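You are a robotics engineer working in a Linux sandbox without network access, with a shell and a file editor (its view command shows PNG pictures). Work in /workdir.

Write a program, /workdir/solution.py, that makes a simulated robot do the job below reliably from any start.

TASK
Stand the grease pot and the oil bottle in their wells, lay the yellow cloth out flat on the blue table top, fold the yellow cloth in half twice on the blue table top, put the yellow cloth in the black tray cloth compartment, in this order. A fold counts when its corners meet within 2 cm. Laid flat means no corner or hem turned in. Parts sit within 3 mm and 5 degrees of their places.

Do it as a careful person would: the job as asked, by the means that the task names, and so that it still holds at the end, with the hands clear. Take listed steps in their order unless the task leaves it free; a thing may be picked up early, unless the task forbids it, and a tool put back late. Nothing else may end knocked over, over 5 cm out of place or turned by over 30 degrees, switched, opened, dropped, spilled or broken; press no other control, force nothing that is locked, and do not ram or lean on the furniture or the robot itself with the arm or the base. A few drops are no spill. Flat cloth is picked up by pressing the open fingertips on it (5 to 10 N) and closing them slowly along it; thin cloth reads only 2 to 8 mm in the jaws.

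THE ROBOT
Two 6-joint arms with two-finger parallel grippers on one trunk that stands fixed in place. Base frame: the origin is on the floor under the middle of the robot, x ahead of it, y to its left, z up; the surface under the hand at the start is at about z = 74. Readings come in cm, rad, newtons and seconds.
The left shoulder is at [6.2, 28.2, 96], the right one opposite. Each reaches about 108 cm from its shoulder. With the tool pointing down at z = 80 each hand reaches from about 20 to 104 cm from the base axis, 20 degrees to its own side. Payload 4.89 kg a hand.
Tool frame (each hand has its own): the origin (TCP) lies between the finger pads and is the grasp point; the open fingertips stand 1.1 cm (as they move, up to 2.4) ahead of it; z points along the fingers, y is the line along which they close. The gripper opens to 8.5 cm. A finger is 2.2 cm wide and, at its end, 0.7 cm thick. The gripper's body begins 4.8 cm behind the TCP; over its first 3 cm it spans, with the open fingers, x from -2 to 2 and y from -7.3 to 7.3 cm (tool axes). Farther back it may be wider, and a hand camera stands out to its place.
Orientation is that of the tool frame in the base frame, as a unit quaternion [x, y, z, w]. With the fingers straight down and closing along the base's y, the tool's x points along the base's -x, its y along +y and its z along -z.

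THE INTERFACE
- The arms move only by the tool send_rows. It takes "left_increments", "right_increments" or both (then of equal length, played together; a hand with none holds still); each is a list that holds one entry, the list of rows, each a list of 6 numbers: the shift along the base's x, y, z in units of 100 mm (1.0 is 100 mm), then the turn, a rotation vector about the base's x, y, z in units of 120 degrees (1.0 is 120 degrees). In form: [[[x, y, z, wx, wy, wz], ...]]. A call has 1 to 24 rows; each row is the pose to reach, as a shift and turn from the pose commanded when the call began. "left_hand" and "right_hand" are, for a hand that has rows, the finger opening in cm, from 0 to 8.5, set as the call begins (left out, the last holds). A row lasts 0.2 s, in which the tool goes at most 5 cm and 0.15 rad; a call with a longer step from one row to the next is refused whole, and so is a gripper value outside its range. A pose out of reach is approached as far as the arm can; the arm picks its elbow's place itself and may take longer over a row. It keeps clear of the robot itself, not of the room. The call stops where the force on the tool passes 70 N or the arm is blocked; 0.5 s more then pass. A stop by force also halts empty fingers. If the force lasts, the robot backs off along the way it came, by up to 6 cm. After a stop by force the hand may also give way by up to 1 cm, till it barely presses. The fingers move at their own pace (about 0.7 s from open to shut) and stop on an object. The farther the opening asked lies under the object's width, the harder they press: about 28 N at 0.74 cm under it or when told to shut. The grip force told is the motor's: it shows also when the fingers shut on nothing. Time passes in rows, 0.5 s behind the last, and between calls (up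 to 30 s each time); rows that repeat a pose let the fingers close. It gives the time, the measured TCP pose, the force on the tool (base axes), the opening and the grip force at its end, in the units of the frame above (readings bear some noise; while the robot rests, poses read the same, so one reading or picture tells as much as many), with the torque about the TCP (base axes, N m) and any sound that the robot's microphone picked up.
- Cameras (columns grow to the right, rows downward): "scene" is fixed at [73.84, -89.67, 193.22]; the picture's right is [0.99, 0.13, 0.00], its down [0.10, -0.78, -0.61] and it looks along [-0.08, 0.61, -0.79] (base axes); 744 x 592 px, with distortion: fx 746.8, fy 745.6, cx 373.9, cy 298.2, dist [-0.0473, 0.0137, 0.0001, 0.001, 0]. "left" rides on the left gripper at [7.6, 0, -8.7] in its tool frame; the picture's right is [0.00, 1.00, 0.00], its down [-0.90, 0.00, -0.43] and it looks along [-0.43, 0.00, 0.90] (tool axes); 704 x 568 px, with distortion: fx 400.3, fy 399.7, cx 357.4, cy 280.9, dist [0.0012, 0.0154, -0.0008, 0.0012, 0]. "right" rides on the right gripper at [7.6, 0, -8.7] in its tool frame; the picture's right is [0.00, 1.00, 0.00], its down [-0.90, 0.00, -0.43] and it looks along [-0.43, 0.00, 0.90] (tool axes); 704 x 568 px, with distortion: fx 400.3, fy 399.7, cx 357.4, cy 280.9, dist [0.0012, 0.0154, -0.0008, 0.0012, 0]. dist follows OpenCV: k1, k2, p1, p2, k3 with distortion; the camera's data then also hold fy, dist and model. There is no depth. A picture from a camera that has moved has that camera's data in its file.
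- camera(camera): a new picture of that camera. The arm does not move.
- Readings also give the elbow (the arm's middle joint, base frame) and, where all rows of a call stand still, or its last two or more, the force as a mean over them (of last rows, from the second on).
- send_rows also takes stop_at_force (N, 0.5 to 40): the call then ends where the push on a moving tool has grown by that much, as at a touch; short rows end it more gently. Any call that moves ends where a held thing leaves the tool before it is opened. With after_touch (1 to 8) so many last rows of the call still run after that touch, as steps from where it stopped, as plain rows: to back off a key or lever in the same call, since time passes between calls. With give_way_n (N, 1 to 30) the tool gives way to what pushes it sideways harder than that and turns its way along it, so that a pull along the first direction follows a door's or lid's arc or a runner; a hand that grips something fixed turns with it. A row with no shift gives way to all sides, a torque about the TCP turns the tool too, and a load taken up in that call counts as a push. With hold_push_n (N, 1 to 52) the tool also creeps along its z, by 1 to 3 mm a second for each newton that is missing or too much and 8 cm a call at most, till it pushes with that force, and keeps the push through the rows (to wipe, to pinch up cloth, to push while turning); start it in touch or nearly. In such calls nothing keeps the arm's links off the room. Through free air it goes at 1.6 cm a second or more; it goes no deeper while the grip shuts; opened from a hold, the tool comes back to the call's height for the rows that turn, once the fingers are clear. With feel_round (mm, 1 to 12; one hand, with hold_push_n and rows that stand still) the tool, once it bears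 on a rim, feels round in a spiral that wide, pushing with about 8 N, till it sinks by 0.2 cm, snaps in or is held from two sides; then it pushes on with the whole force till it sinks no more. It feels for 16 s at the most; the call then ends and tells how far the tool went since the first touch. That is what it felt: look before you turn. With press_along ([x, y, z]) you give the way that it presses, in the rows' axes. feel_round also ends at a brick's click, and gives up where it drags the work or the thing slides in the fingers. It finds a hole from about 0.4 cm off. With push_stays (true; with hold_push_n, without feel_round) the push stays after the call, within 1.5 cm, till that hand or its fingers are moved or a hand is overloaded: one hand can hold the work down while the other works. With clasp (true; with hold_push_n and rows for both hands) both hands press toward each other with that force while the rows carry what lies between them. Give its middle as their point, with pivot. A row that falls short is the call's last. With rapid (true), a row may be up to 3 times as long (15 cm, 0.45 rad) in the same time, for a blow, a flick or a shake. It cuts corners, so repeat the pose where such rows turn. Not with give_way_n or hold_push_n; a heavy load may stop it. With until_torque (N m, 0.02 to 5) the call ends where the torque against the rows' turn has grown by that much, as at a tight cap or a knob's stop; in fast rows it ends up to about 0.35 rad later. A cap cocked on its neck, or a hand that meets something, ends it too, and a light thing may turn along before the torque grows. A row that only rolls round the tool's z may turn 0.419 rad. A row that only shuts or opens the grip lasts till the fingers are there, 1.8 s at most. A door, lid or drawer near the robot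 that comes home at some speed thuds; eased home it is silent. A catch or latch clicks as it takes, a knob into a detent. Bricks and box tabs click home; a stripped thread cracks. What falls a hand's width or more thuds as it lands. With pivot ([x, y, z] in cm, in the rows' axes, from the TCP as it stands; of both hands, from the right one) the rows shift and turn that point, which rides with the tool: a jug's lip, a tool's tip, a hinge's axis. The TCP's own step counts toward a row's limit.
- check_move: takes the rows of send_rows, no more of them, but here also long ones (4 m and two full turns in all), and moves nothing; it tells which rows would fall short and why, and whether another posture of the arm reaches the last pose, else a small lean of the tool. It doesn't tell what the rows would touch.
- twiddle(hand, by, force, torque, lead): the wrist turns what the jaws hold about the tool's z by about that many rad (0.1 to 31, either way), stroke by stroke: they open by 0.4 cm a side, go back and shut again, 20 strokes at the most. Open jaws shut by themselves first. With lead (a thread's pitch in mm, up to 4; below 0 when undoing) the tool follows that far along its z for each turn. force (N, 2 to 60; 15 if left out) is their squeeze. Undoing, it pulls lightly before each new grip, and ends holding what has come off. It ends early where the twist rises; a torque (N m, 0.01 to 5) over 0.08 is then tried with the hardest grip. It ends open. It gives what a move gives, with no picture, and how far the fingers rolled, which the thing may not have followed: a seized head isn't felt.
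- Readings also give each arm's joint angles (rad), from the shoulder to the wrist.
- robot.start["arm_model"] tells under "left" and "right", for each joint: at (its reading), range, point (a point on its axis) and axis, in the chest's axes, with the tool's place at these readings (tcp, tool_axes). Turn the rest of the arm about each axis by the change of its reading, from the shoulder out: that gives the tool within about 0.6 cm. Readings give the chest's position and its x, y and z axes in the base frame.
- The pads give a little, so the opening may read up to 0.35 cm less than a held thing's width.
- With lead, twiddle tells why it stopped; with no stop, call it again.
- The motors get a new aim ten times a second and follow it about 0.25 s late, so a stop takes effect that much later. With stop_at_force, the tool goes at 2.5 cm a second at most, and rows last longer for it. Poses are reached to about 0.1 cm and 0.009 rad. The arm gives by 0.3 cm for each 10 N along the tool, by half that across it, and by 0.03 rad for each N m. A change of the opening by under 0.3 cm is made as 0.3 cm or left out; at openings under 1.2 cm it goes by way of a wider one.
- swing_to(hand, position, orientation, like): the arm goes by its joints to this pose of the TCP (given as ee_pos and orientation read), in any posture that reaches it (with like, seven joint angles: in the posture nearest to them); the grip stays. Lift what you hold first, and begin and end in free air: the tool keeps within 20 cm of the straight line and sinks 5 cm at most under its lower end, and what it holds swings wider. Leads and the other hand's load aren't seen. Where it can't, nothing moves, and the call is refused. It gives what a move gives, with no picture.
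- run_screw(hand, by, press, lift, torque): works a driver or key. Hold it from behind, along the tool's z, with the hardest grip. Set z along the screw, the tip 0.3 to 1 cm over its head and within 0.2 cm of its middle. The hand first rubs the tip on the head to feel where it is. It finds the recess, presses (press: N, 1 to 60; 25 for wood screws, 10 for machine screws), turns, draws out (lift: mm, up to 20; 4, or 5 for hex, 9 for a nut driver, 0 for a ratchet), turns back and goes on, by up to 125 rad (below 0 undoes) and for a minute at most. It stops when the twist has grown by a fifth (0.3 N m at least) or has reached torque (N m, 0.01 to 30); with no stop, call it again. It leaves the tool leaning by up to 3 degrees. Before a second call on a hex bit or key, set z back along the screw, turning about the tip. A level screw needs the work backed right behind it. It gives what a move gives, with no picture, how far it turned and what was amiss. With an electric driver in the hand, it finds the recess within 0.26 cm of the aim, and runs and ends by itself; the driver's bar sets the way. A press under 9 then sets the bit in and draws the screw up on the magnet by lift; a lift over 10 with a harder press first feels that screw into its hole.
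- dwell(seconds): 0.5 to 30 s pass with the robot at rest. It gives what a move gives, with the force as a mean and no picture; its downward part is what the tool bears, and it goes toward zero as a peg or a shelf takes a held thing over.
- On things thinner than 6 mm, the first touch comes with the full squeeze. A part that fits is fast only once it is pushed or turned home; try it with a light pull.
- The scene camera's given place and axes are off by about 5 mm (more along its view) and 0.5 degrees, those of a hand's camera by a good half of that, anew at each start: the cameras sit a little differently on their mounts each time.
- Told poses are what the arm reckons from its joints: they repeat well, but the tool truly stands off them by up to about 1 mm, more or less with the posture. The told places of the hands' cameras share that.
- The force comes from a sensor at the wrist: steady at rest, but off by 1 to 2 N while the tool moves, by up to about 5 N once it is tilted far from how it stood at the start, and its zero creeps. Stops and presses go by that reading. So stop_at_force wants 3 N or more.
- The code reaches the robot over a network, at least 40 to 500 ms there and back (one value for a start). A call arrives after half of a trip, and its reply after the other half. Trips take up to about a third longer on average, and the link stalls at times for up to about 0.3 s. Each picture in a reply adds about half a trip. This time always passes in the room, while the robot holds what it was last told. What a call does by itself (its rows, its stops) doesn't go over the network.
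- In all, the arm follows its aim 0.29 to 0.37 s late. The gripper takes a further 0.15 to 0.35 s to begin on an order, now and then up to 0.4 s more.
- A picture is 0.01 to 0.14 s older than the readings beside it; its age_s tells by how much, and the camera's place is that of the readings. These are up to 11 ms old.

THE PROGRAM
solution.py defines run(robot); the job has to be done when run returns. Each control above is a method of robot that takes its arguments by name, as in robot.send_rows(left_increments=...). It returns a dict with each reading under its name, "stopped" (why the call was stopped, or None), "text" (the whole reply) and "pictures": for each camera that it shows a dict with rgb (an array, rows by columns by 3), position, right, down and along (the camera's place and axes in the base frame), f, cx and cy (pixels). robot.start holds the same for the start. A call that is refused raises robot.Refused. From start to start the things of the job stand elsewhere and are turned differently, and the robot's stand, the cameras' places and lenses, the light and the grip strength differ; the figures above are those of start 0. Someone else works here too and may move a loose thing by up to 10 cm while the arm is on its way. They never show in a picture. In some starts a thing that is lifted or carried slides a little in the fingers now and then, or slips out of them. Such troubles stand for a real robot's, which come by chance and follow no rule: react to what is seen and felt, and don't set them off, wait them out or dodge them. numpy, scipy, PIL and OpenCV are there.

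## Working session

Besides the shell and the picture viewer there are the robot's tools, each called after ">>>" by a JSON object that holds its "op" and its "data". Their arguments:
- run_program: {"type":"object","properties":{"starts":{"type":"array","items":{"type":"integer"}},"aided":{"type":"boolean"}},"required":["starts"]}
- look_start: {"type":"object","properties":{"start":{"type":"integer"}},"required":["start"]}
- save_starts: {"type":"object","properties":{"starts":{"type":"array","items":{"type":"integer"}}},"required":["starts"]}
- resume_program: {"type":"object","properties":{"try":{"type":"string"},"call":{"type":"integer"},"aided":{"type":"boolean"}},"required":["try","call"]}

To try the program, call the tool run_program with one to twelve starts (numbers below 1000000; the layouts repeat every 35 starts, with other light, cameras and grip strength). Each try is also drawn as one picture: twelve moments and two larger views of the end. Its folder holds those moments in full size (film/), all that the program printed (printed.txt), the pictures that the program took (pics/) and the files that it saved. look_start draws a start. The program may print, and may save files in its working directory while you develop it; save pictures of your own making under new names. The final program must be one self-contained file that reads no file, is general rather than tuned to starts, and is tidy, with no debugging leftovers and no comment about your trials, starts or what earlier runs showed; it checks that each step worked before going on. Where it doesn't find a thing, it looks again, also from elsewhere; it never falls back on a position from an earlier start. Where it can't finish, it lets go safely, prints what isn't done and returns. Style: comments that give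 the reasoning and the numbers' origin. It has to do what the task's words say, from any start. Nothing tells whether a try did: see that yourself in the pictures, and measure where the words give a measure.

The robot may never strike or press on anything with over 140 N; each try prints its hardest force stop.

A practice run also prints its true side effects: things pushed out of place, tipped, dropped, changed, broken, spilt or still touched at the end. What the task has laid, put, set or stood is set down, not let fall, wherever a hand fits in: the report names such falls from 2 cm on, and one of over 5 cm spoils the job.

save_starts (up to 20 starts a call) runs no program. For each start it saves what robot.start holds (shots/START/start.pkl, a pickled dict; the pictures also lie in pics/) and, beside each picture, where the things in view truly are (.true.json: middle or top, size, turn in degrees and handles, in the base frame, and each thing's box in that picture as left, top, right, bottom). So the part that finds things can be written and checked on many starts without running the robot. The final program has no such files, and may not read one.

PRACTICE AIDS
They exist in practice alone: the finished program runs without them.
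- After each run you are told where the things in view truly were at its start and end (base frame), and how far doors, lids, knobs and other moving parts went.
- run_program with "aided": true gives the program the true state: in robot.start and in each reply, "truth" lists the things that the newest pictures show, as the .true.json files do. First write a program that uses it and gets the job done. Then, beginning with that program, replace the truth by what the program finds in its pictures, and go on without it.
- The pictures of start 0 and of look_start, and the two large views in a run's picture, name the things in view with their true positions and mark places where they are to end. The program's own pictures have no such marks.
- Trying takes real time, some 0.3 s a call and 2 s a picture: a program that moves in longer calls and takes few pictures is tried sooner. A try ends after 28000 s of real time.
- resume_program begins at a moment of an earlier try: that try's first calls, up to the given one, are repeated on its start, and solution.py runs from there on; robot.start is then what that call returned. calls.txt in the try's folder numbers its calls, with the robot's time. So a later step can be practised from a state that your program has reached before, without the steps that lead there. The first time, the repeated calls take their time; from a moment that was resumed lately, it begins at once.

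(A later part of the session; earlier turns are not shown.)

```bash
cd /workdir && ls && ls dev tools && cat dev/a_core.py
```

```text
dev
pics
runs
shots
solution.py
start0
tmp
tools
dev:
a_core.py
dbg.py
e1.py
e2.py
e3.py
e4.py
e5.py
explib.py
x_common.py

tools:
mont.py
pk.py
import itertools

import cv2
import numpy as np
from scipy.optimize import least_squares
from scipy.spatial.transform import Rotation

HANDS = ("left", "right")
SIDE = {"left": 1.0, "right": -1.0}
UP = np.array([0.0, 0.0, 1.0])


class Trouble(Exception):
    """A step cannot be finished; the message says why."""


# ---------------------------------------------------------------------------
# Geometry. Lengths are in cm and angles in rad, in the base frame.
# A hand's pose is [x, y, z, yaw, lean x, lean y]: the place of the shut
# fingertips, the turn about the vertical, and the way in which the fingers
# lean off the vertical, times the angle. At yaw 0 the jaws close along y and
# the hand's camera is on the robot's side of the fingers.
# ---------------------------------------------------------------------------

TIP = 2.45  # shut fingertips ahead of the TCP (robot data; a touch reads the same)
FINGERS_DOWN = np.diag([-1.0, 1.0, -1.0])


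def unit(v):
    return np.asarray(v, float) / max(np.linalg.norm(v), 1e-9)


def dist(a, b):
    return float(np.linalg.norm(np.subtract(a, b)))


def heading(v):
    return float(np.arctan2(v[1], v[0]))


def towards(angle):
    return np.array([np.cos(angle), np.sin(angle)])


def left_of(v):
    return np.array([-v[1], v[0]])


def wrap(angle, period=2 * np.pi):
    return (angle + period / 2) % period - period / 2


def pose(xy, z, yaw=0.0, lean=(0.0, 0.0)):
    return np.array([xy[0], xy[1], z, yaw, lean[0], lean[1]], float)


def raised(p, by):
    return p + [0, 0, by, 0, 0, 0]


def axes_of(p):
    """The tool's axes at pose p, as columns."""
    lean = cv2.Rodrigues(np.array([p[5], -p[4], 0.0]))[0]
    return lean @ cv2.Rodrigues(UP * p[3])[0] @ FINGERS_DOWN


def tcp_of(p):
    return p[:3] - TIP * axes_of(p)[:, 2]


def between(a, b, count):
    """count poses from a (left out) to b."""
    return [a + (b - a) * k / count for k in range(1, count + 1)]


# ---------------------------------------------------------------------------
# The arms' shape, to choose poses that are in reach and clear of each other,
# the table and the wall. The lengths are those of robot.start["arm_model"].
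# ---------------------------------------------------------------------------

ARM_FOOT = np.array([6.0, 42.0, 96.0])  # left arm's first axis, at shoulder height
SHOULDER_IN, WRIST_IN = 13.8, 13.3      # offsets out of the arm's plane
UPPER_ARM, FOREARM, WRIST_LINK, WRIST_TO_TCP = 42.5, 39.2, 10.0, 24.2
LONGEST = 80.0     # of 81.7 stretched out; beyond it the elbow has to race
ROLL_LIMIT = 2.9   # the last joint ends at 3.05


class Arm:
    """One arm's posture (elbow up, as it starts) with its hand at pose p."""

    def __init__(self, hand, p):
        side, tool = SIDE[hand], axes_of(p)
        foot = ARM_FOOT * [1, side, 1]
        tcp = p[:3] - TIP * tool[:, 2]
        wrist = tcp - WRIST_TO_TCP * tool[:, 2]
        span = max(dist(wrist[:2], foot[:2]), WRIST_IN + 1)
        self.bearing = heading(wrist - foot) + side * np.arcsin(WRIST_IN / span)
        ahead = np.append(towards(self.bearing), 0)
        across = np.append(left_of(ahead), 0)
        link = unit(np.cross(tool[:, 2], across))
        inner = wrist - WRIST_LINK * link
        outer = inner + side * WRIST_IN * across
        self.stretch = dist(outer, foot)
        cosine = (UPPER_ARM**2 + self.stretch**2 - FOREARM**2) / (2 * UPPER_ARM * self.stretch)
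        rise = np.arctan2(outer[2] - foot[2], (outer - foot) @ ahead) + np.arccos(np.clip(cosine, -1, 1))
        elbow = foot + UPPER_ARM * (np.cos(rise) * ahead + np.sin(rise) * UP)
        inwards = -side * SHOULDER_IN * across
        self.fits = 22 < self.stretch <= LONGEST and abs(p[3] - self.bearing) < ROLL_LIMIT

        def on_tool(x, y, z):
            return tcp + tool @ [x, y, z]

        # Rods (from, to, radius); the joints' housings overhang by about 2 cm.
        self.rods = [
            (foot + inwards, elbow + inwards, 6.5),
            (elbow, outer, 5.0),
            (outer + 2 * side * across, inner, 5.0),
            (inner - 2 * link, wrist, 5.0),
            (wrist - 2 * tool[:, 2], on_tool(0, 0, -10), 4.5),
            (on_tool(0, 0, -11), on_tool(7.6, 0, -9.7), 2.8),  # camera
            (on_tool(0, -5, -6), on_tool(0, 5, -6), 2.3),      # knuckles
        ]

    def balls(self):
        """The rods as rows of (x, y, z, radius)."""
        rows = []
        for a, b, radius in self.rods:
            along = np.linspace(0, 1, int(dist(a, b) / 4) + 2)[:, None]
            rows.append(np.column_stack([a + along * (b - a), np.full(len(along), radius)]))
        return np.vstack(rows)


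def clearance(left, right):
    """The least gap between the two arms at these poses."""
    a, b = Arm("left", left).balls(), Arm("right", right).balls()
    gaps = np.linalg.norm(a[:, None, :3] - b[None, :, :3], axis=2) - a[:, None, 3] - b[None, :, 3]
    return float(gaps.min())


def within_reach(hand, p, along=None, most=1.0):
    """p, leaning outwards by as little as brings it into reach.

    A lean pulls the wrist back towards the shoulder. With along (a unit
    vector), the fingers lean only along that line.
    """
    outwards = unit(p[:2] - ARM_FOOT[:2] * [1, SIDE[hand]])
    way = outwards if along is None else along * np.sign(along @ outwards)
    for angle in np.arange(0, most + 0.01, 0.04):
        leaning = p + np.r_[0, 0, 0, 0, angle * way]
        if Arm(hand, leaning).stretch <= LONGEST - 0.5:
            break
    return leaning


# ---------------------------------------------------------------------------
# Moving and feeling
# ---------------------------------------------------------------------------

ROW_TURN = 0.13  # rad in a row, of the 0.15 allowed
OPEN = 8.5


class Body:
    """The robot's controls, in terms of poses."""

    def __init__(self, robot):
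        self.robot = robot
        self.readings = robot.start

    def at(self, hand):
        tool = Rotation.from_quat(self.readings[hand + "_orientation"]).as_matrix()
        fingers = tool[:, 2]
        lean = unit(fingers[:2]) * np.arccos(np.clip(-fingers[2], -1, 1))
        upright = cv2.Rodrigues(np.array([-lean[1], lean[0], 0.0]))[0] @ tool
        tip = np.array(self.readings[hand + "_ee_pos"]) + TIP * fingers
        p = pose(tip, tip[2], heading(-upright[:, 0]), lean)
        bearing = Arm(hand, p).bearing
        p[3] = bearing + wrap(p[3] - bearing)  # the side on which the last joint stands
        return p

    def gap(self, hand):
        return self.readings[hand + "_finger_gap"]

    def force(self, hand):
        return np.array(self.readings[hand + "_contact_force"])

    def send(self, rows, jaws=None, **options):
        for hand, hand_rows in rows.items():
            options[hand + "_increments"] = [hand_rows]
            if jaws and hand in jaws:
                options[hand + "_hand"] = float(np.clip(jaws[hand], 0, OPEN))
        self.readings = self.robot.send_rows(**options)

    def stay(self, hands, rows=1, jaws=None, **options):
        self.send({hand: [[0.0] * 6] * rows for hand in hands}, jaws, **options)

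    def set_jaws(self, jaws):
        self.stay(list(jaws), 1, jaws)

    def follow(self, paths, speed=4.5, jaws=None, **options):
        """Takes each hand through its poses (equally many for both), at speed cm a row.

        Tells whether the hands arrived without a stop.
        """
        paths = {hand: np.array([self.at(hand), *poses]) for hand, poses in paths.items()}
        costs = []
        for path in paths.values():
            steps = np.diff(path, axis=0)
            turns = np.linalg.norm(steps[:, 3:], axis=1)
            shifts = np.linalg.norm(steps[:, :3], axis=1) + TIP * np.linalg.norm(steps[:, 4:], axis=1)
            costs.append(np.maximum(shifts / speed, turns / ROW_TURN))
        marks = np.r_[0, np.cumsum(np.max(costs, axis=0) + 1e-6)]
        count = int(np.ceil(marks[-1]))
        samples = np.linspace(0, marks[-1], count + 1)[1:]
        for part in np.array_split(samples, int(np.ceil(count / 24))):
            rows, goals = {}, {}
            for hand, path in paths.items():
                now = self.at(hand)
                poses = np.column_stack([np.interp(part, marks, column) for column in path.T])
                rows[hand] = [self.row(now, p) for p in poses]
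                goals[hand] = poses[-1]
            self.send(rows, jaws, **options)
            short = any(dist(self.at(hand)[:3], goal[:3]) > 1.0 or abs(self.at(hand)[3] - goal[3]) > 0.1
                        for hand, goal in goals.items())
            if self.readings["stopped"] or short:
                return False
        return True

    def move(self, goals, speed=4.5, jaws=None, **options):
        return self.follow({hand: [p] for hand, p in goals.items()}, speed, jaws, **options)

    @staticmethod
    def row(start, goal):
        """A row of send_rows: its units are 10 cm and 120 degrees."""
        turn = Rotation.from_matrix(axes_of(goal) @ axes_of(start).T).as_rotvec()
        return [*map(float, (tcp_of(goal) - tcp_of(start)) / 10), *map(float, turn / np.radians(120))]

    def picture(self, camera):
        return self.robot.camera(camera=camera)["pictures"][camera]
```

```bash
cd /workdir && cat dev/dbg.py dev/x_common.py dev/e5.py tools/pk.py tools/mont.py
```

```text
# ---- development only -------------------------------------------------------
import os, pickle, time
_T0 = time.time(); _N = [0]; TRUTH = {}
def START(): return int(os.getcwd().split('start')[-1].split('_')[0])
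def _remember(reply):
    for t in reply.get('truth') or []: TRUTH[t['name']] = t
def cloth_truth():
    c = TRUTH.get('yellow cloth')
    return None if c is None else (c['own_corners'], c['lies_open'], c['top_z'])
def corner_gaps():
    c = np.array(TRUTH['yellow cloth']['own_corners'])
    return {f'{i}{j}': round(dist(c[i], c[j]), 1) for i in range(4) for j in range(i + 1, 4)}
_LOG = open('log.txt', 'w')
def log(*a): print(*a, file=_LOG, flush=True)
_print = print
def print(*a, **k):
    if 'file' not in k: _print(*a, file=_LOG, flush=True)
    _print(*a, **k)
_send, _picture = Body.send, Body.picture
def send(self, rows, jaws=None, **options):
    _send(self, rows, jaws, **options)
    L = self.readings; _N[0] += 1
    s = ' | '.join(f"{h[0]} {np.round(self.at(h), 2).tolist()} F{L[h+'_contact_force']} g{L[h+'_finger_gap']}/{L[h+'_grasp_force']}" for h in rows)
    log(f"   #{_N[0]} [{time.time()-_T0:5.0f}] t={L['time_s']} n={len(next(iter(rows.values())))} {jaws or ''} {options or ''} {s}", (L['stopped'] or '')[:110])
    extra = [l for l in L['text'].split('\n') if not l.startswith(('time_s', 'left_', 'right_', 'chest', 'left joints', 'right joints', 'truth')) and l.strip() and l != L['stopped']]
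    if extra: log('      TEXT:', ' / '.join(extra)[:500])
def picture(self, camera, tag=''):
    r = self.robot.camera(camera=camera); _N[0] += 1
    TRUTH.pop('yellow cloth', None); _remember(r)
    P = r['pictures'][camera]
    rec = dict(pic={k: v for k, v in P.items() if k != 'rgb'}, png=cv2.imencode('.png', np.asarray(P['rgb'], np.uint8))[1], truth=r.get('truth'), reply={k: v for k, v in self.readings.items() if k not in ('pictures', 'truth', 'text')})
    if not tag:
        import inspect
        tag = '-'.join(f.function for f in inspect.stack()[1:4] if f.function not in ('view', 'run', '<module>', '<dictcomp>', '<listcomp>'))
    pickle.dump(rec, open(f'p{_N[0]:03d}_{camera}_{tag}.pkl', 'wb'))
    log(f'   #{_N[0]} PIC {camera} {tag}', cloth_truth() or '')
    return P
Body.send, Body.picture = send, picture
Z = 74.0
PARK = {'left': pose((35, 42), 105, 0.3), 'right': pose((35, -42), 105, -0.3)}
X = np.array([1.0, 0])
def own():
    return np.array(TRUTH['yellow cloth']['own_corners'])
def look(b, h, xy, tag, z=108, multi=True):
    o = 'left' if h == 'right' else 'right'
    offs = [(0, 0), (0, -12), (0, 12), (-12, 0)] if multi else [(0, 0)]
    for k, (dx, dy) in enumerate(offs):
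        b.move({h: within_reach(h, pose((xy[0] + 2 + dx, xy[1] + dy), z, 0, (-0.2 - dx / 60, 0))), o: PARK[o]}, jaws={h: OPEN})
        b.picture(h, tag + str(k))
def pinch(b, G, gap=3.0, push=6, pics=False, mode=0):
    b.move({h: raised(p, 12) for h, p in G.items()}, jaws={h: gap for h in G})
    for h in G: b.picture(h, 'hover')
    b.move({h: raised(p, 1.0) for h, p in G.items()})
    b.move({h: raised(p, -1) for h, p in G.items()}, speed=0.5, stop_at_force=4)
    if len(G) > 1: b.stay(list(G), 2, hold_push_n=push)
    if mode == 0:
        b.stay(list(G), 3, {h: 0 for h in G}, hold_push_n=push)
    elif mode == 1:
        b.stay(list(G), 3, {h: 1.3 for h in G}, hold_push_n=push)
        b.stay(list(G), 1, {h: 0 for h in G})
    else:
        b.stay(list(G), 1, {h: 0 for h in G})
    print('  pinch', mode, [(b.gap(h), b.readings[h + '_grasp_force'], b.force(h)[2]) for h in G], b.readings['time_s'])
    if pics:
        for h in G: b.picture(h, 'pinched')
def closing(v, prefer):
    "yaw at which the jaws close along v, nearest to prefer"
    return prefer + wrap(heading(v) - np.pi / 2 - prefer, np.pi)
def spread(b, P, C, bulk, W, x_end, mode=0, drag=38, lean=0.3):
    "P: two points, C: their inward directions"
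    best = None
    for order in ((0, 1), (1, 0)):
        e = unit(P[order[0]] - P[order[1]]); th = wrap(np.pi / 2 - heading(e))
        n = left_of(e) * np.sign(left_of(e) @ (bulk - P[0]))
        for flips in itertools.product((-1, 0, 1), repeat=2):
            G = {}; Y = {}; cost = abs(th); ok = True
            for h, k, f in zip(HANDS, order, flips):
                y0 = closing(C[k], 0) + f * np.pi
                G[h] = within_reach(h, pose(P[k], Z, y0), along=towards(y0), most=0.5)
                Y[h] = y0 + wrap(heading(n) - heading(C[k])) + th
                a = Arm(h, G[h]); a2 = Arm(h, pose((x_end, W + SIDE[h] * 14), Z, Y[h]))
                ok &= a.fits and abs(Y[h] - a2.bearing) < 2.8
                cost += 0.3 * abs(y0 - a.bearing) + 0.5 * abs(Y[h] + SIDE[h] * 1.57) + 3 * np.linalg.norm(G[h][4:])
            if ok and clearance(G['left'], G['right']) > 1.5 and (best is None or cost < best[0]): best = cost, G, Y, th
    cost, G, Y, th = best
    pinch(b, G, mode=mode)
    L, R = b.at('left'), b.at('right')
    d = dist(L[:2], R[:2]); mid = (L[:2] + R[:2]) / 2
    def both(x, z, w, lean=0.0):
        return {h: within_reach(h, pose((x, W + SIDE[h] * w / 2), z, Y[h], (lean, 0)), along=X) for h in HANDS}
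    xs = x_end + drag
    path = {h: [] for h in HANDS}
    for t in np.linspace(0, 1, 9)[1:]:
        s = np.clip((t - 0.25) / 0.75, 0, 1)
        m = mid + s * (np.array([xs - 8, W]) - mid); e = towards(np.pi / 2 - th * (1 - s))
        for h in HANDS:
            path[h].append(within_reach(h, pose(m + SIDE[h] * e * (d - 2 * min(1, 4 * t)) / 2, Z + 36 * min(1, t * 1.6), G[h][3] + s * (Y[h] - G[h][3]))))
    b.follow(path, speed=3)
    b.move(both(xs - 8, Z + 36, 44), speed=0.5, stop_at_force=4)
    w = dist(b.at('left')[:2], b.at('right')[:2]); print('  TAUT', round(w, 1), round(d, 1), [b.gap(h) for h in HANDS])
    b.picture('scene', 'taut')
    w -= 0.8
    b.move(both(xs, Z + 33, w), speed=2)
    Q = [both(xs - 5, Z + 27, w, 0.1), both(x_end + 6, Z + 4, w, lean), both(x_end, Z + 1.0, w, lean)]
    b.follow({h: [p[h] for p in Q] for h in HANDS}, speed=2.5)
    b.set_jaws({h: 3.5 for h in HANDS})
    b.follow({h: [b.at(h) + [-3, 0, 3, 0, 0, 0], b.at(h) + [-3, 0, 15, 0, 0, 0]] for h in HANDS})
    return w
def table():
    return np.array(TRUTH['black tray']['centre'][:2]) + [16, -23.5] if 'black tray' in TRUTH else np.array(TRUTH['blue table top']['top'][:2])
def tips(idx):
    "for corners idx: height and how far each is short of the place where the flat cloth would have it"
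    c = own(); out = []
    for k in idx:
        nb = [j for j in ((k + 1) % 4, (k + 3) % 4) if j not in idx][0]
        out.append((round(c[k, 2] - 74.1, 1), round(dist(c[k, :2], c[nb, :2]), 1)))
    return out, round(dist(c[idx[0], :2], c[idx[1], :2]), 1), TRUTH['yellow cloth']['lies_open']
def relay(b, W, x_end, far=True, gap=2.2, depth=1.7, side=1.4, height=1.0, lean=0.3, slack=0.8, iron=0):
    c = own(); order = np.argsort(c[:, 0]); idx = list(order[2:] if far else order[:2])
    idx.sort(key=lambda k: -c[k, 1]); m = c[:, :2].mean(0)
    e = unit(c[idx[0], :2] - c[idx[1], :2]); n = left_of(e) * np.sign(left_of(e) @ (m - c[idx[0], :2]))
    G = {}
    for h, k in zip(HANDS, idx):
        y = closing(n, -SIDE[h] * 1.57)
        G[h] = pose(c[k, :2] - SIDE[h] * side * e + (depth - gap / 2) * n, Z, y)
    pinch(b, G, gap=gap, mode=2, push=5)
    d = dist(G['left'][:2], G['right'][:2])
    def both(x, z, w, lean=0.0):
        return {h: within_reach(h, pose((x, W + SIDE[h] * w / 2), z, -SIDE[h] * 1.57, (lean, 0)), along=X) for h in HANDS}
    w = d - slack; xs = x_end + 38; x0 = G['left'][0]
    Q = [both(x0 + n[0] * 3, Z + 8, w), both(x0 + n[0] * 8, Z + 25, w), both(xs - 3, Z + 35, w), both(xs, Z + 33, w)]
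    b.follow({h: [p[h] for p in Q] for h in HANDS}, speed=3)
    Q = [both(xs - 5, Z + 27, w, 0.15), both(x_end + 6, Z + 3 + height, w, lean), both(x_end, Z + height, w, lean)]
    b.follow({h: [p[h] for p in Q] for h in HANDS}, speed=2.5)
    b.picture('right', 'held'); print('  held', tips(idx))
    P = {h: b.at(h) for h in HANDS}
    b.set_jaws({h: 2.0 for h in HANDS})
    b.follow({h: [P[h] + [-3, 0, 0.7, 0, 0, 0], P[h] + [-3, 0, 5, 0, 0, 0], pose(P[h][:2] + [2, 0], Z + 7, P[h][3])] for h in HANDS}, speed=2)
    for h in HANDS: b.picture(h, 'released')
    print('  released', tips(idx))
    c = own()
    if iron:
        b.set_jaws({h: 0 for h in HANDS})
        paths = {}
        for h, k in zip(HANDS, idx):
            q = c[k, :2]; y = -SIDE[h] * 1.57
            if iron == 1:   # level stroke outwards, just over the cloth
                a = q + [4, -SIDE[h] * 0.9]; z = q + [-2.5, -SIDE[h] * 0.9]
                paths[h] = [pose(a, Z + 3, y), pose(a, Z + 0.35, y), pose(z, Z + 0.35, y), pose(z, Z + 4, y)]
            elif iron == 2:  # slanting down onto the tip
                a = q + [2.5, -SIDE[h] * 0.9]; z = q + [-0.4, -SIDE[h] * 0.9]
                paths[h] = [pose(a, Z + 3, y), pose(a, Z + 1.4, y), pose(z + [0.4, 0], Z + 0.5, y), pose(z, Z + 0.0, y), pose(z, Z + 0.0, y), pose(z, Z + 4, y)]
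            else:  # diagonal stroke, the hands pull against each other
                a = q + [3, -SIDE[h] * 7]; z = q + [-1.2, SIDE[h] * 1.5]
                paths[h] = [pose(a, Z + 3, y), pose(a, Z + 0.3, y), pose(z, Z + 0.3, y), pose(z, Z + 4, y)]
        b.move({h: p[0] for h, p in paths.items()})
        b.follow({h: p[1:] for h, p in paths.items()}, speed=0.7)
        b.move({h: pose(c[k, :2], Z + 7, -SIDE[h] * 1.57) for h, k in zip(HANDS, idx)}, jaws={h: 3 for h in HANDS})
        for h in HANDS: b.picture(h, 'ironed')
        print('  ironed', iron, tips(idx), 'shift', np.round((own() - c)[[k for k in range(4) if k not in idx], 0], 1))
def run(robot):
    b = Body(robot); _remember(robot.start)
    tab = table(); W = tab[1] - 10; x_end = 46
    c = own(); m = np.array(TRUTH['yellow cloth']['centre'][:2])
    C = [unit(m - c[k, :2]) for k in (3, 2)]; P = [c[k, :2] + 1.2 * u for k, u in zip((3, 2), C)]
    spread(b, P, C, m, W, x_end, mode=2)
    look(b, 'right', (x_end + 15, W), 'first', multi=False); print(TRUTH['yellow cloth']['lies_open'], corner_gaps())
    v = START() // 35
    V = [dict(height=1.0, lean=0.3), dict(height=2.5, lean=0.3), dict(height=1.0, lean=0.7), dict(height=2.5, lean=0.7),
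         dict(height=2.0, lean=0.6, gap=3.0, depth=2.5), dict(height=2.0, lean=0.6, gap=1.8, depth=1.2), dict(height=2.0, lean=0.6, slack=2.0), dict(height=2.0, lean=0.6, slack=0.0)]
    for it in range(3):
        kw = dict(V[(v + 3 * it) % 8], iron=1 + (v + it) % 3, far=not (it == 2 and v % 2))
        print(it, kw)
        relay(b, W, x_end, **kw)
        look(b, 'right', (x_end + 15, W), f'laid{it}_', multi=False); print(f'  #{_N[0]}', TRUTH['yellow cloth']['lies_open'], corner_gaps())
import sys,pickle,glob,cv2
sys.path.insert(0,'/workdir/tools')
from mont import montage
def load(f):
    d=pickle.load(open(f,'rb'))
    if 'png' in d: d['pic']['rgb']=cv2.imdecode(d['png'],1)
    return d
if __name__=='__main__':
    cols=int(sys.argv[1]); fs=[f for a in sys.argv[2:] for f in sorted(glob.glob(a))]
    ims=[load(f)['pic']['rgb'][:,:,::-1].copy() for f in fs]
    cv2.imwrite('/workdir/tmp/m.jpg',montage(ims,cols,labels=[f.replace('runs/','')[:-4] for f in fs]))
import sys, cv2, numpy as np
def montage(ims, cols, w=None, labels=None):
    if w is None: w = 1800//cols
    h = max(int(im.shape[0]*w/im.shape[1]) for im in ims)
    rows=(len(ims)+cols-1)//cols
    M=np.zeros((rows*h,cols*w,3),np.uint8)
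    for i,im in enumerate(ims):
        if im.ndim==2: im=cv2.cvtColor(im,cv2.COLOR_GRAY2BGR)
        t=cv2.resize(im,(w,int(im.shape[0]*w/im.shape[1])),interpolation=cv2.INTER_AREA)
        if labels: 
            cv2.putText(t,str(labels[i]),(4,16),0,0.5,(0,0,0),3); cv2.putText(t,str(labels[i]),(4,16),0,0.5,(255,255,255),1)
        M[(i//cols)*h:(i//cols)*h+t.shape[0],(i%cols)*w:(i%cols+1)*w]=t
    return M
if __name__=='__main__':
    out=sys.argv[1]; cols=int(sys.argv[2]); fs=sys.argv[3:]
    cv2.imwrite(out,montage([cv2.imread(f) for f in fs],cols,labels=[f[-32:] for f in fs]))
```

View /workdir/start0/pics/000_scene.png

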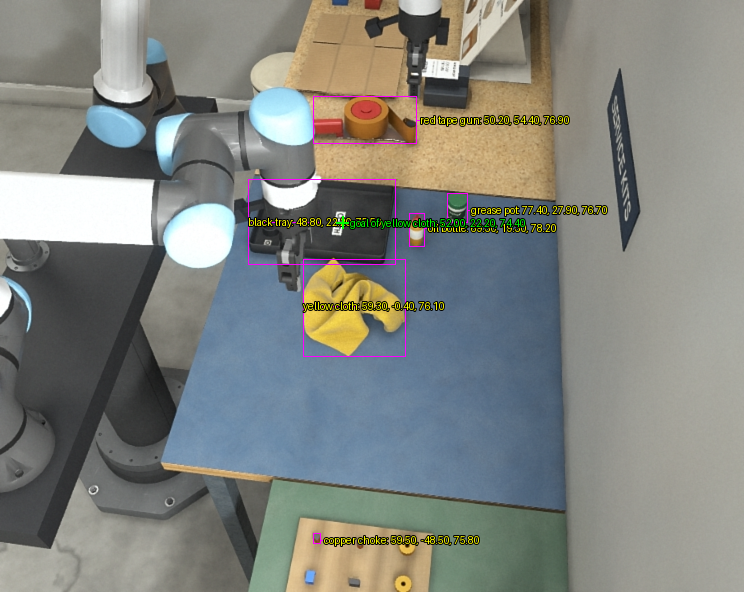

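View /workdir/runs/004_start0/pics/004_left.png

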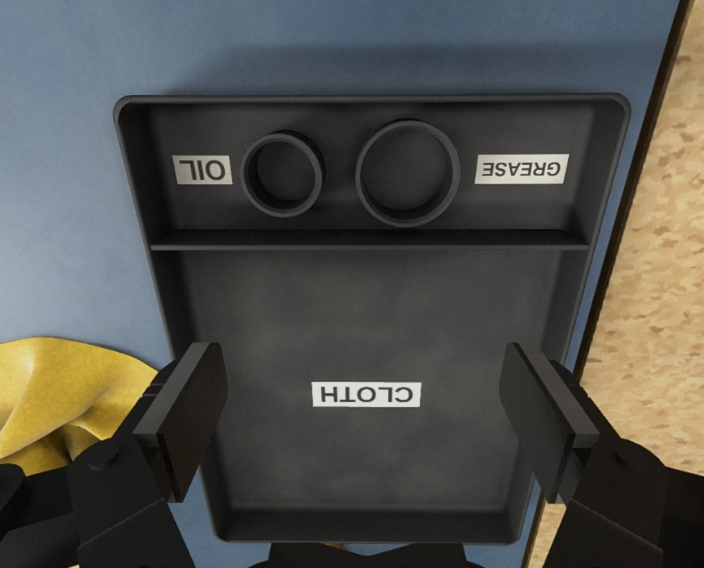

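```bash
cd /workdir && ls runs runs/008_start148 && cat shots/0/pics/000_scene.true.json | head -80; cat runs/008_start43/log.txt | cut -c1-260 | sed -n 1,60p
```

```text
runs:
002_start1
004_start0
005_start0
005_start11
005_start19
005_start2
006_start0
006_start19
006_start20
006_start21
006_start26
006_start8
007_start12
007_start17
007_start19
007_start20
007_start33
007_start8
008_start113
008_start148
008_start183
008_start218
008_start253
008_start43
008_start78
008_start8

runs/008_start148:
calls.txt
film
film.png
log.txt
p002_left_hover.pkl
p003_right_hover.pkl
p010_scene_taut.pkl
p016_right_first0.pkl
p018_left_hover.pkl
p019_right_hover.pkl
p026_right_held.pkl
p029_left_released.pkl
p030_right_released.pkl
p035_left_ironed.pkl
p036_right_ironed.pkl
p038_right_laid0_0.pkl
p040_left_hover.pkl
p041_right_hover.pkl
p049_right_held.pkl
p052_left_released.pkl
p053_right_released.pkl
p058_left_ironed.pkl
p059_right_ironed.pkl
p061_right_laid1_0.pkl
p063_left_hover.pkl
p064_right_hover.pkl
p071_right_held.pkl
p074_left_released.pkl
p075_right_released.pkl
p080_left_ironed.pkl
p081_right_ironed.pkl
p083_right_laid2_0.pkl
pics
printed.txt
solution.py
{"time_s": 0.0, "things": [{"name": "grease pot", "centre": [77.4, 27.9, 76.7], "size": [4.2, 4.2, 5.4], "yaw": -50.0, "tilt": 0, "foot_top_z": [74.0, 79.4], "box": [447, 193, 467, 222]}, {"name": "oil bottle", "centre": [69.3, 19.3, 78.2], "size": [3.0, 3.0, 8.4], "yaw": 151.0, "tilt": 0, "foot_top_z": [74.0, 82.4], "box": [409, 213, 424, 246]}, {"name": "yellow cloth", "centre": [59.3, -0.4, 76.1], "corners": [[47.8, 2.5, 74.1], [59.2, -12.0, 74.1], [69.1, -2.3, 74.1], [52.6, 11.4, 75.2]], "top_z": 80.8, "own_corners": [[68.7, -2.6, 74.4], [59.7, 1.5, 74.1], [52.6, 11.4, 75.2], [59.2, -12.0, 74.1]], "lies_open": 0.3, "box":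 [303, 259, 405, 356]}, {"name": "blue table top", "top": [64.8, -1.3, 74.0], "size": [72.4, 69.0], "yaw": 90.0}, {"name": "black tray cloth compartment", "top": [52.0, 22.2, 74.4], "size": [20.6, 21.6], "yaw": 90.0}, {"name": "black tray", "centre": [48.8, 22.2, 75.5], "size": [21.5, 29.0, 3.0], "yaw": -90.0, "tilt": 0, "foot_top_z": [74.0, 77.0], "box": [248, 179, 395, 264]}, {"name": "red tape gun", "centre": [50.2, 54.4, 76.9], "size": [30.7, 12.5, 5.8], "yaw": 10.0, "tilt": 0, "foot_top_z": [74.0, 79.8], "handles": [[41.3, 51.1, 76.9]], "box": [313, 96, 416, 143]}, {"name": "copper choke", "centre": [59.5, -48.5, 75.8], "size": [1.1, 1.1, 1.8], "yaw": -90.0, "tilt": 0, "foot_top_z": [74.9, 76.7], "box": [313, 533, 320, 543]}]}   #1 [    3] t=3.8 n=15 {'left': 3.0, 'right': 3.0}  l [67.15, 4.72, 86.04, -0.19, 0.0, 0.0] F[-0.1, 0.0, -0.3] g3.0/0.0 | r [53.78, -9.52, 85.98, 1.85, -0.0, -0.0] F[0.0, 0.4, 0.7] g3.04/0.1 
   #2 PIC left hover ([[70.3, -15.7, 75.8], [66.1, -4.8, 74.1], [67.4, 5.9, 74.5], [52.6, -9.9, 74.1]], 0.25, 80.8)
   #3 PIC right hover ([[70.3, -15.7, 75.8], [66.1, -4.8, 74.1], [67.4, 5.9, 74.5], [52.6, -9.9, 74.1]], 0.25, 80.8)
   #4 [    7] t=5.4 n=3   l [67.19, 4.68, 74.96, -0.19, 0.0, 0.0] F[-0.2, -0.2, 0.1] g3.0/0.0 | r [53.77, -9.6, 75.02, 1.85, -0.0, -0.0] F[0.2, 0.2, 0.4] g3.04/0.0 
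   #5 [   10] t=6.9 n=5  {'stop_at_force': 4} l [67.14, 4.68, 74.09, -0.19, 0.0, -0.0] F[-0.2, 0.4, 1.6] g3.0/0.0 | r [53.78, -9.59, 74.09, 1.85, 0.0, -0.0] F[-0.4, 0.1, 1.2] g3.0/0.1 stopped in row 5 (right hand): the force on the tool changed by as much as w
   #6 [   12] t=8.0 n=2  {'hold_push_n': 6} l [67.14, 4.67, 74.05, -0.2, -0.01, -0.0] F[-1.0, 0.7, 5.8] g3.0/0.3 | r [53.8, -9.58, 74.06, 1.85, 0.0, 0.0] F[-0.2, 0.0, 3.9] g3.04/0.0 
   #7 [   15] t=9.5 n=1 {'left': 0, 'right': 0}  l [67.18, 4.73, 74.1, -0.2, -0.0, -0.0] F[-1.3, 0.6, 6.2] g0.16/24.0 | r [53.89, -9.55, 74.09, 1.85, 0.01, 0.0] F[1.6, 1.0, 6.0] g0.23/23.8 
  pinch 2 [(0.16, 24.0, np.float64(6.2)), (0.23, 23.8, np.float64(6.0))] 9.5
   #8 [   27] t=14.3 n=20   l [75.93, -2.52, 109.7, 1.57, 0.1, -0.07] F[-0.2, -0.3, -0.1] g0.16/24.0 | r [75.83, -20.11, 109.76, 1.57, -0.01, 0.0] F[-0.5, 0.6, -0.7] g0.23/23.7 
   #9 [   35] t=17.8 n=14  {'stop_at_force': 4} l [75.95, 3.99, 109.86, 1.57, 0.05, -0.03] F[0.3, -3.1, -0.1] g0.16/23.5 | r [75.93, -26.61, 109.82, 1.57, 0.0, 0.01] F[-0.1, 2.9, -0.1] g0.23/24.2 
   #10 [   37] t=18.9 n=14  {'stop_at_force': 4} l [75.98, 4.11, 109.81, 1.57, 0.05, -0.04] F[-0.1, -3.7, -0.2] g0.16/24.1 | r [75.97, -26.76, 109.96, 1.57, 0.0, -0.0] F[0.1, 3.8, -0.1] g0.23/24.1 stopped in row 3 (right hand): the force on the tool changed by
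  TAUT 30.9 19.5 [0.16, 0.23]
   #11 PIC scene taut ([[77.4, -28.4, 81.0], [76.6, 0.8, 80.3], [76.0, 4.3, 110.8], [75.9, -26.7, 109.9]], 0.07, 111.0)
   #12 [   43] t=20.8 n=5   l [83.98, 3.87, 107.06, 1.57, 0.2, 0.01] F[-0.2, -0.7, -0.2] g0.16/24.0 | r [83.94, -26.43, 106.99, 1.57, -0.01, -0.0] F[-0.2, 0.1, -0.1] g0.23/23.7 
   #13 [   57] t=25.7 n=21   l [46.06, 3.73, 74.97, 1.57, 0.3, -0.0] F[0.2, -0.1, -0.1] g0.16/24.0 | r [46.05, -26.32, 75.03, 1.57, 0.3, 0.0] F[1.6, -1.3, 0.7] g0.23/23.8 
   #14 [   61] t=27.4 n=1 {'left': 3.5, 'right': 3.5}  l [46.05, 3.73, 74.96, 1.57, 0.3, -0.0] F[0.3, -0.2, 0.0] g3.48/0.0 | r [46.05, -26.32, 75.02, 1.57, 0.31, -0.0] F[1.8, -0.6, 0.2] g3.52/0.1 
   #15 [   62] t=29.0 n=4   l [42.99, 3.74, 90.05, 1.57, 0.3, -0.0] F[-0.3, 0.1, 0.0] g3.48/0.0 | r [42.97, -26.31, 89.95, 1.57, 0.31, -0.0] F[0.2, -0.9, 0.4] g3.52/0.0 
   #16 [   64] t=32.3 n=13 {'right': 8.5}  r [63.05, -11.3, 108.0, -0.0, -0.2, 0.0] F[-0.6, 0.5, 0.1] g8.52/0.1 | l [35.01, 41.98, 104.97, 0.3, 0.0, -0.0] F[0.0, -0.3, -0.4] g3.48/0.1 
   #17 PIC right first0 ([[75.2, -29.4, 74.1], [76.1, 1.6, 75.3], [45.0, 4.0, 74.1], [44.9, -26.5, 74.1]], 0.99, 75.3)
0.99 {'01': 31.0, '02': 45.0, '03': 30.4, '12': 31.2, '13': 42.0, '23': 30.5}
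0 {'height': 2.5, 'lean': 0.3, 'iron': 2, 'far': True}
   #18 [   68] t=36.1 n=15 {'left': 2.2, 'right': 2.2}  l [75.39, 0.11, 85.93, -1.6, -0.0, -0.0] F[0.2, -0.2, -0.3] g2.16/0.0 | r [74.63, -28.02, 86.06, 1.54, -0.0, 0.0] F[0.0, 0.7, 0.5] g2.2/0.2 
   #19 PIC left hover ([[75.2, -29.4, 74.1], [76.1, 1.6, 75.3], [45.0, 4.0, 74.1], [44.9, -26.5, 74.1]], 0.99, 75.3)
   #20 PIC right hover ([[75.2, -29.4, 74.1], [76.1, 1.6, 75.3], [45.0, 4.0, 74.1], [44.9, -26.5, 74.1]], 0.99, 75.3)
   #21 [   71] t=37.7 n=3   l [75.56, 0.29, 75.08, -1.6, 0.0, 0.0] F[0.2, -0.5, -0.2] g2.16/0.2 | r [74.69, -27.92, 74.99, 1.54, 0.0, 0.0] F[0.3, -0.2, 0.6] g2.16/0.0 
   #22 [   73] t=39.2 n=5  {'stop_at_force': 4} l [75.53, 0.32, 74.13, -1.6, 0.0, 0.0] F[-0.1, 0.1, 1.0] g2.16/0.0 | r [74.67, -27.99, 74.12, 1.54, 0.0, 0.0] F[-0.1, -0.5, 1.5] g2.2/0.4 stopped in row 5 (left hand): the force on the tool changed by as much as 
   #23 [   75] t=40.4 n=2  {'hold_push_n': 5} l [75.55, 0.32, 74.09, -1.6, -0.0, -0.0] F[-1.1, 0.5, 5.5] g2.2/0.4 | r [74.68, -27.99, 74.1, 1.54, 0.0, -0.0] F[-0.3, -0.7, 4.1] g2.2/0.1 
   #24 [   78] t=41.9 n=1 {'left': 0, 'right': 0}  l [75.56, 0.22, 74.32, -1.6, -0.0, -0.01] F[-2.6, -1.8, 9.4] g0.29/23.7 | r [74.66, -27.99, 74.1, 1.54, 0.0, -0.0] F[0.2, -0.1, 4.1] g0.0/19.6 
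  pinch 2 [(0.29, 23.7, np.float64(9.4)), (0.0, 19.6, np.float64(4.1))] 41.9
   #25 [   87] t=45.8 n=16   l [83.98, 2.46, 106.53, -1.57, 0.24, 0.01] F[0.3, -0.3, -0.3] g0.16/23.8 | r [83.98, -25.0, 106.91, 1.57, -0.01, -0.0] F[-0.2, 0.3, 0.1] g0.0/19.4 
   #26 [  102] t=50.5 n=20   l [46.01, 2.48, 76.48, -1.57, 0.3, 0.0] F[0.7, -0.1, 0.3] g0.16/23.9 | r [46.05, -25.04, 76.47, 1.57, 0.3, -0.0] F[1.0, -1.3, 0.7] g0.0/18.8 
   #27 PIC right held ([[73.1, 3.1, 76.9], [45.7, 3.6, 77.4], [74.4, 14.2, 74.3], [65.5, -4.8, 74.1]], 0.45, 78.2)
  held ([(np.float64(3.3), 30.6), (np.float64(2.8), 11.0)], 27.4, 0.45)
   #28 [  106] t=52.0 n=1 {'left': 2.0, 'right': 2.0}  l [46.01, 2.47, 76.48, -1.57, 0.3, 0.0] F[0.2, 0.3, -0.2] g1.96/0.1 | r [46.05, -25.03, 76.43, 1.57, 0.3, -0.0] F[1.2, -1.5, 0.8] g2.0/0.1 
   #29 [  107] t=54.1 n=7   l [47.95, 2.5, 81.0, -1.57, 0.0, -0.01] F[-0.4, -0.3, -0.1] g1.96/0.0 | r [48.03, -25.09, 80.99, 1.57, -0.0, -0.0] F[0.0, 0.2, -0.5] g2.0/0.1 
   #30 PIC left released ([[73.1, 3.1, 76.9], [44.9, 3.5, 74.9], [74.4, 14.2, 74.3], [65.5, -4.8, 74.1]], 0.46, 78.2)
   #31 PIC right released ([[73.1, 3.1, 76.9], [44.9, 3.5, 74.9], [74.4, 14.2, 74.3], [65.5, -4.8, 74.1]], 0.46, 78.2)
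  released ([(np.float64(0.8), 31.4), (np.float64(2.8), 11.0)], 28.2, 0.46)
   #32 [  110] t=55.6 n=1 {'left': 0, 'right': 0}  l [47.94, 2.5, 80.97, -1.57, 0.0, -0.01] F[-0.2, -0.2, 0.2] g0.0/19.5 | r [47.99, -25.09, 80.99, 1.57, -0.0, -0.0] F[-0.3, 0.2, -0.4] g0.0/19.7 
   #33 [  112] t=58.1 n=9   l [47.48, 2.58, 77.05, -1.57, 0.0, 0.0] F[0.0, -0.1, 0.2] g0.0/19.5 | r [75.58, 4.07, 77.0, 1.57, -0.0, -0.0] F[-0.2, -0.3, -0.2] g0.0/19.5 
   #34 [  119] t=61.5 n=13   l [44.45, 2.54, 77.91, -1.57, 0.0, -0.01] F[-0.5, -0.7, -0.2] g0.0/19.4 | r [72.77, 3.99, 77.98, 1.57, 0.0, 0.01] F[-0.2, -0.9, -0.1] g0.0/19.5 
   #35 [  120] t=63.1 n=1 {'left': 3, 'right': 3}  l [44.94, 3.5, 81.03, -1.57, 0.0, 0.01] F[0.0, 0.0, -0.3] g3.0/0.0 | r [73.05, 3.13, 80.96, 1.57, -0.0, -0.0] F[-0.1, 0.6, -0.5] g3.0/0.2 
   #36 PIC left ironed ([[72.2, 3.3, 77.2], [44.8, 3.3, 74.5], [74.4, 14.2, 74.4], [65.5, -4.9, 74.1]], 0.45, 78.3)
   #37 PIC right ironed ([[72.2, 3.3, 77.2], [44.8, 3.3, 74.5], [74.4, 14.2, 74.4], [65.5, -4.9, 74.1]], 0.45, 78.3)
  ironed 2 ([(np.float64(0.4), 31.5), (np.float64(3.1), 10.6)], 27.4, 0.45) shift [0. 0.]
   #38 [  124] t=67.0 n=15 {'right': 8.5}  r [63.05, -11.38, 108.03, 0.01, -0.2, 0.0] F[0.2, 0.8, -0.3] g8.48/0.1 | l [35.01, 41.92, 104.96, 0.3, 0.01, -0.01] F[-0.2, -0.6, 0.1] g3.0/0.2 
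   #39 PIC right laid0_0 ([[72.2, 3.3, 77.2], [44.8, 3.3, 74.5], [74.4, 14.2, 74.4], [65.5, -4.9, 74.1]], 0.45, 78.3)
  #39 0.45 {'01': 27.5, '02': 11.5, '03': 11.0, '12': 31.5, '13': 22.3, '23': 21.1}
1 {'height': 2.0, 'lean': 0.6, 'gap': 3.0, 'depth': 2.5, 'iron': 3, 'far': True}
   #40 [  128] t=71.1 n=16 {'left': 3.0, 'right': 3.0}  l [73.15, 13.65, 85.95, -1.78, 0.02, -0.05] F[-8.4, 25.7, 0.0] g3.0/0.1 | r [71.96, 4.15, 86.0, 1.35, -0.02, 0.06] F[7.7, -26.9, 0.5] g3.0/0.1 
   #41 PIC left hover ([[72.2, 3.3, 77.2], [44.8, 3.3, 74.5], [74.4, 14.2, 74.4], [65.5, -4.9, 74.1]], 0.45, 78.3)
   #42 PIC right hover ([[72.2, 3.3, 77.2], [44.8, 3.3, 74.5], [74.4, 14.2, 74.4], [65.5, -4.9, 74.1]], 0.45, 78.3)
   #43 [  130] t=72.2 n=3   l [73.19, 13.57, 84.82, -1.79, 0.02, -0.06] F[-9.4, 26.5, -0.4] g3.0/0.0 | r [71.92, 4.21, 84.91, 1.35, -0.02, 0.06] F[8.8, -26.8, 0.8] g3.0/0.1 
      TEXT: left hand out of reach, approached as far as the arm can: row 1 (row 1: the arm would meet the other arm; short by 2.6 cm and 0.017 rad) / right hand out of reach, approached as far as the arm can: row 1 (row 1: the arm would meet the other arm; sh
   #44 [  131] t=72.9 n=13  {'stop_at_force': 4} l [73.21, 13.42, 84.8, -1.79, 0.03, -0.07] F[-0.3, 0.4, 0.0] g3.0/0.1 | r [71.87, 4.29, 84.88, 1.35, -0.02, 0.07] F[0.6, -0.1, 0.4] g3.0/0.0 stopped in row 1 (left hand): the arm was blocked (hand on the other a
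      TEXT: stops so far: 1
   #45 [  132] t=74.0 n=2  {'hold_push_n': 5} l [73.17, 13.56, 84.42, -1.79, 0.02, -0.05] F[0.0, -0.1, -0.1] g3.0/0.2 | r [71.93, 4.18, 84.51, 1.35, -0.02, 0.06] F[0.9, 0.1, 0.7] g3.0/0.0 
      TEXT: stops so far: 1
   #46 [  133] t=75.5 n=1 {'left': 0, 'right': 0}  l [73.17, 13.56, 84.42, -1.79, 0.02, -0.05] F[0.1, -0.2, -0.1] g0.0/19.1 | r [71.93, 4.18, 84.5, 1.35, -0.02, 0.06] F[1.0, 0.1, 0.8] g0.0/19.5 
      TEXT: stops so far: 1
```

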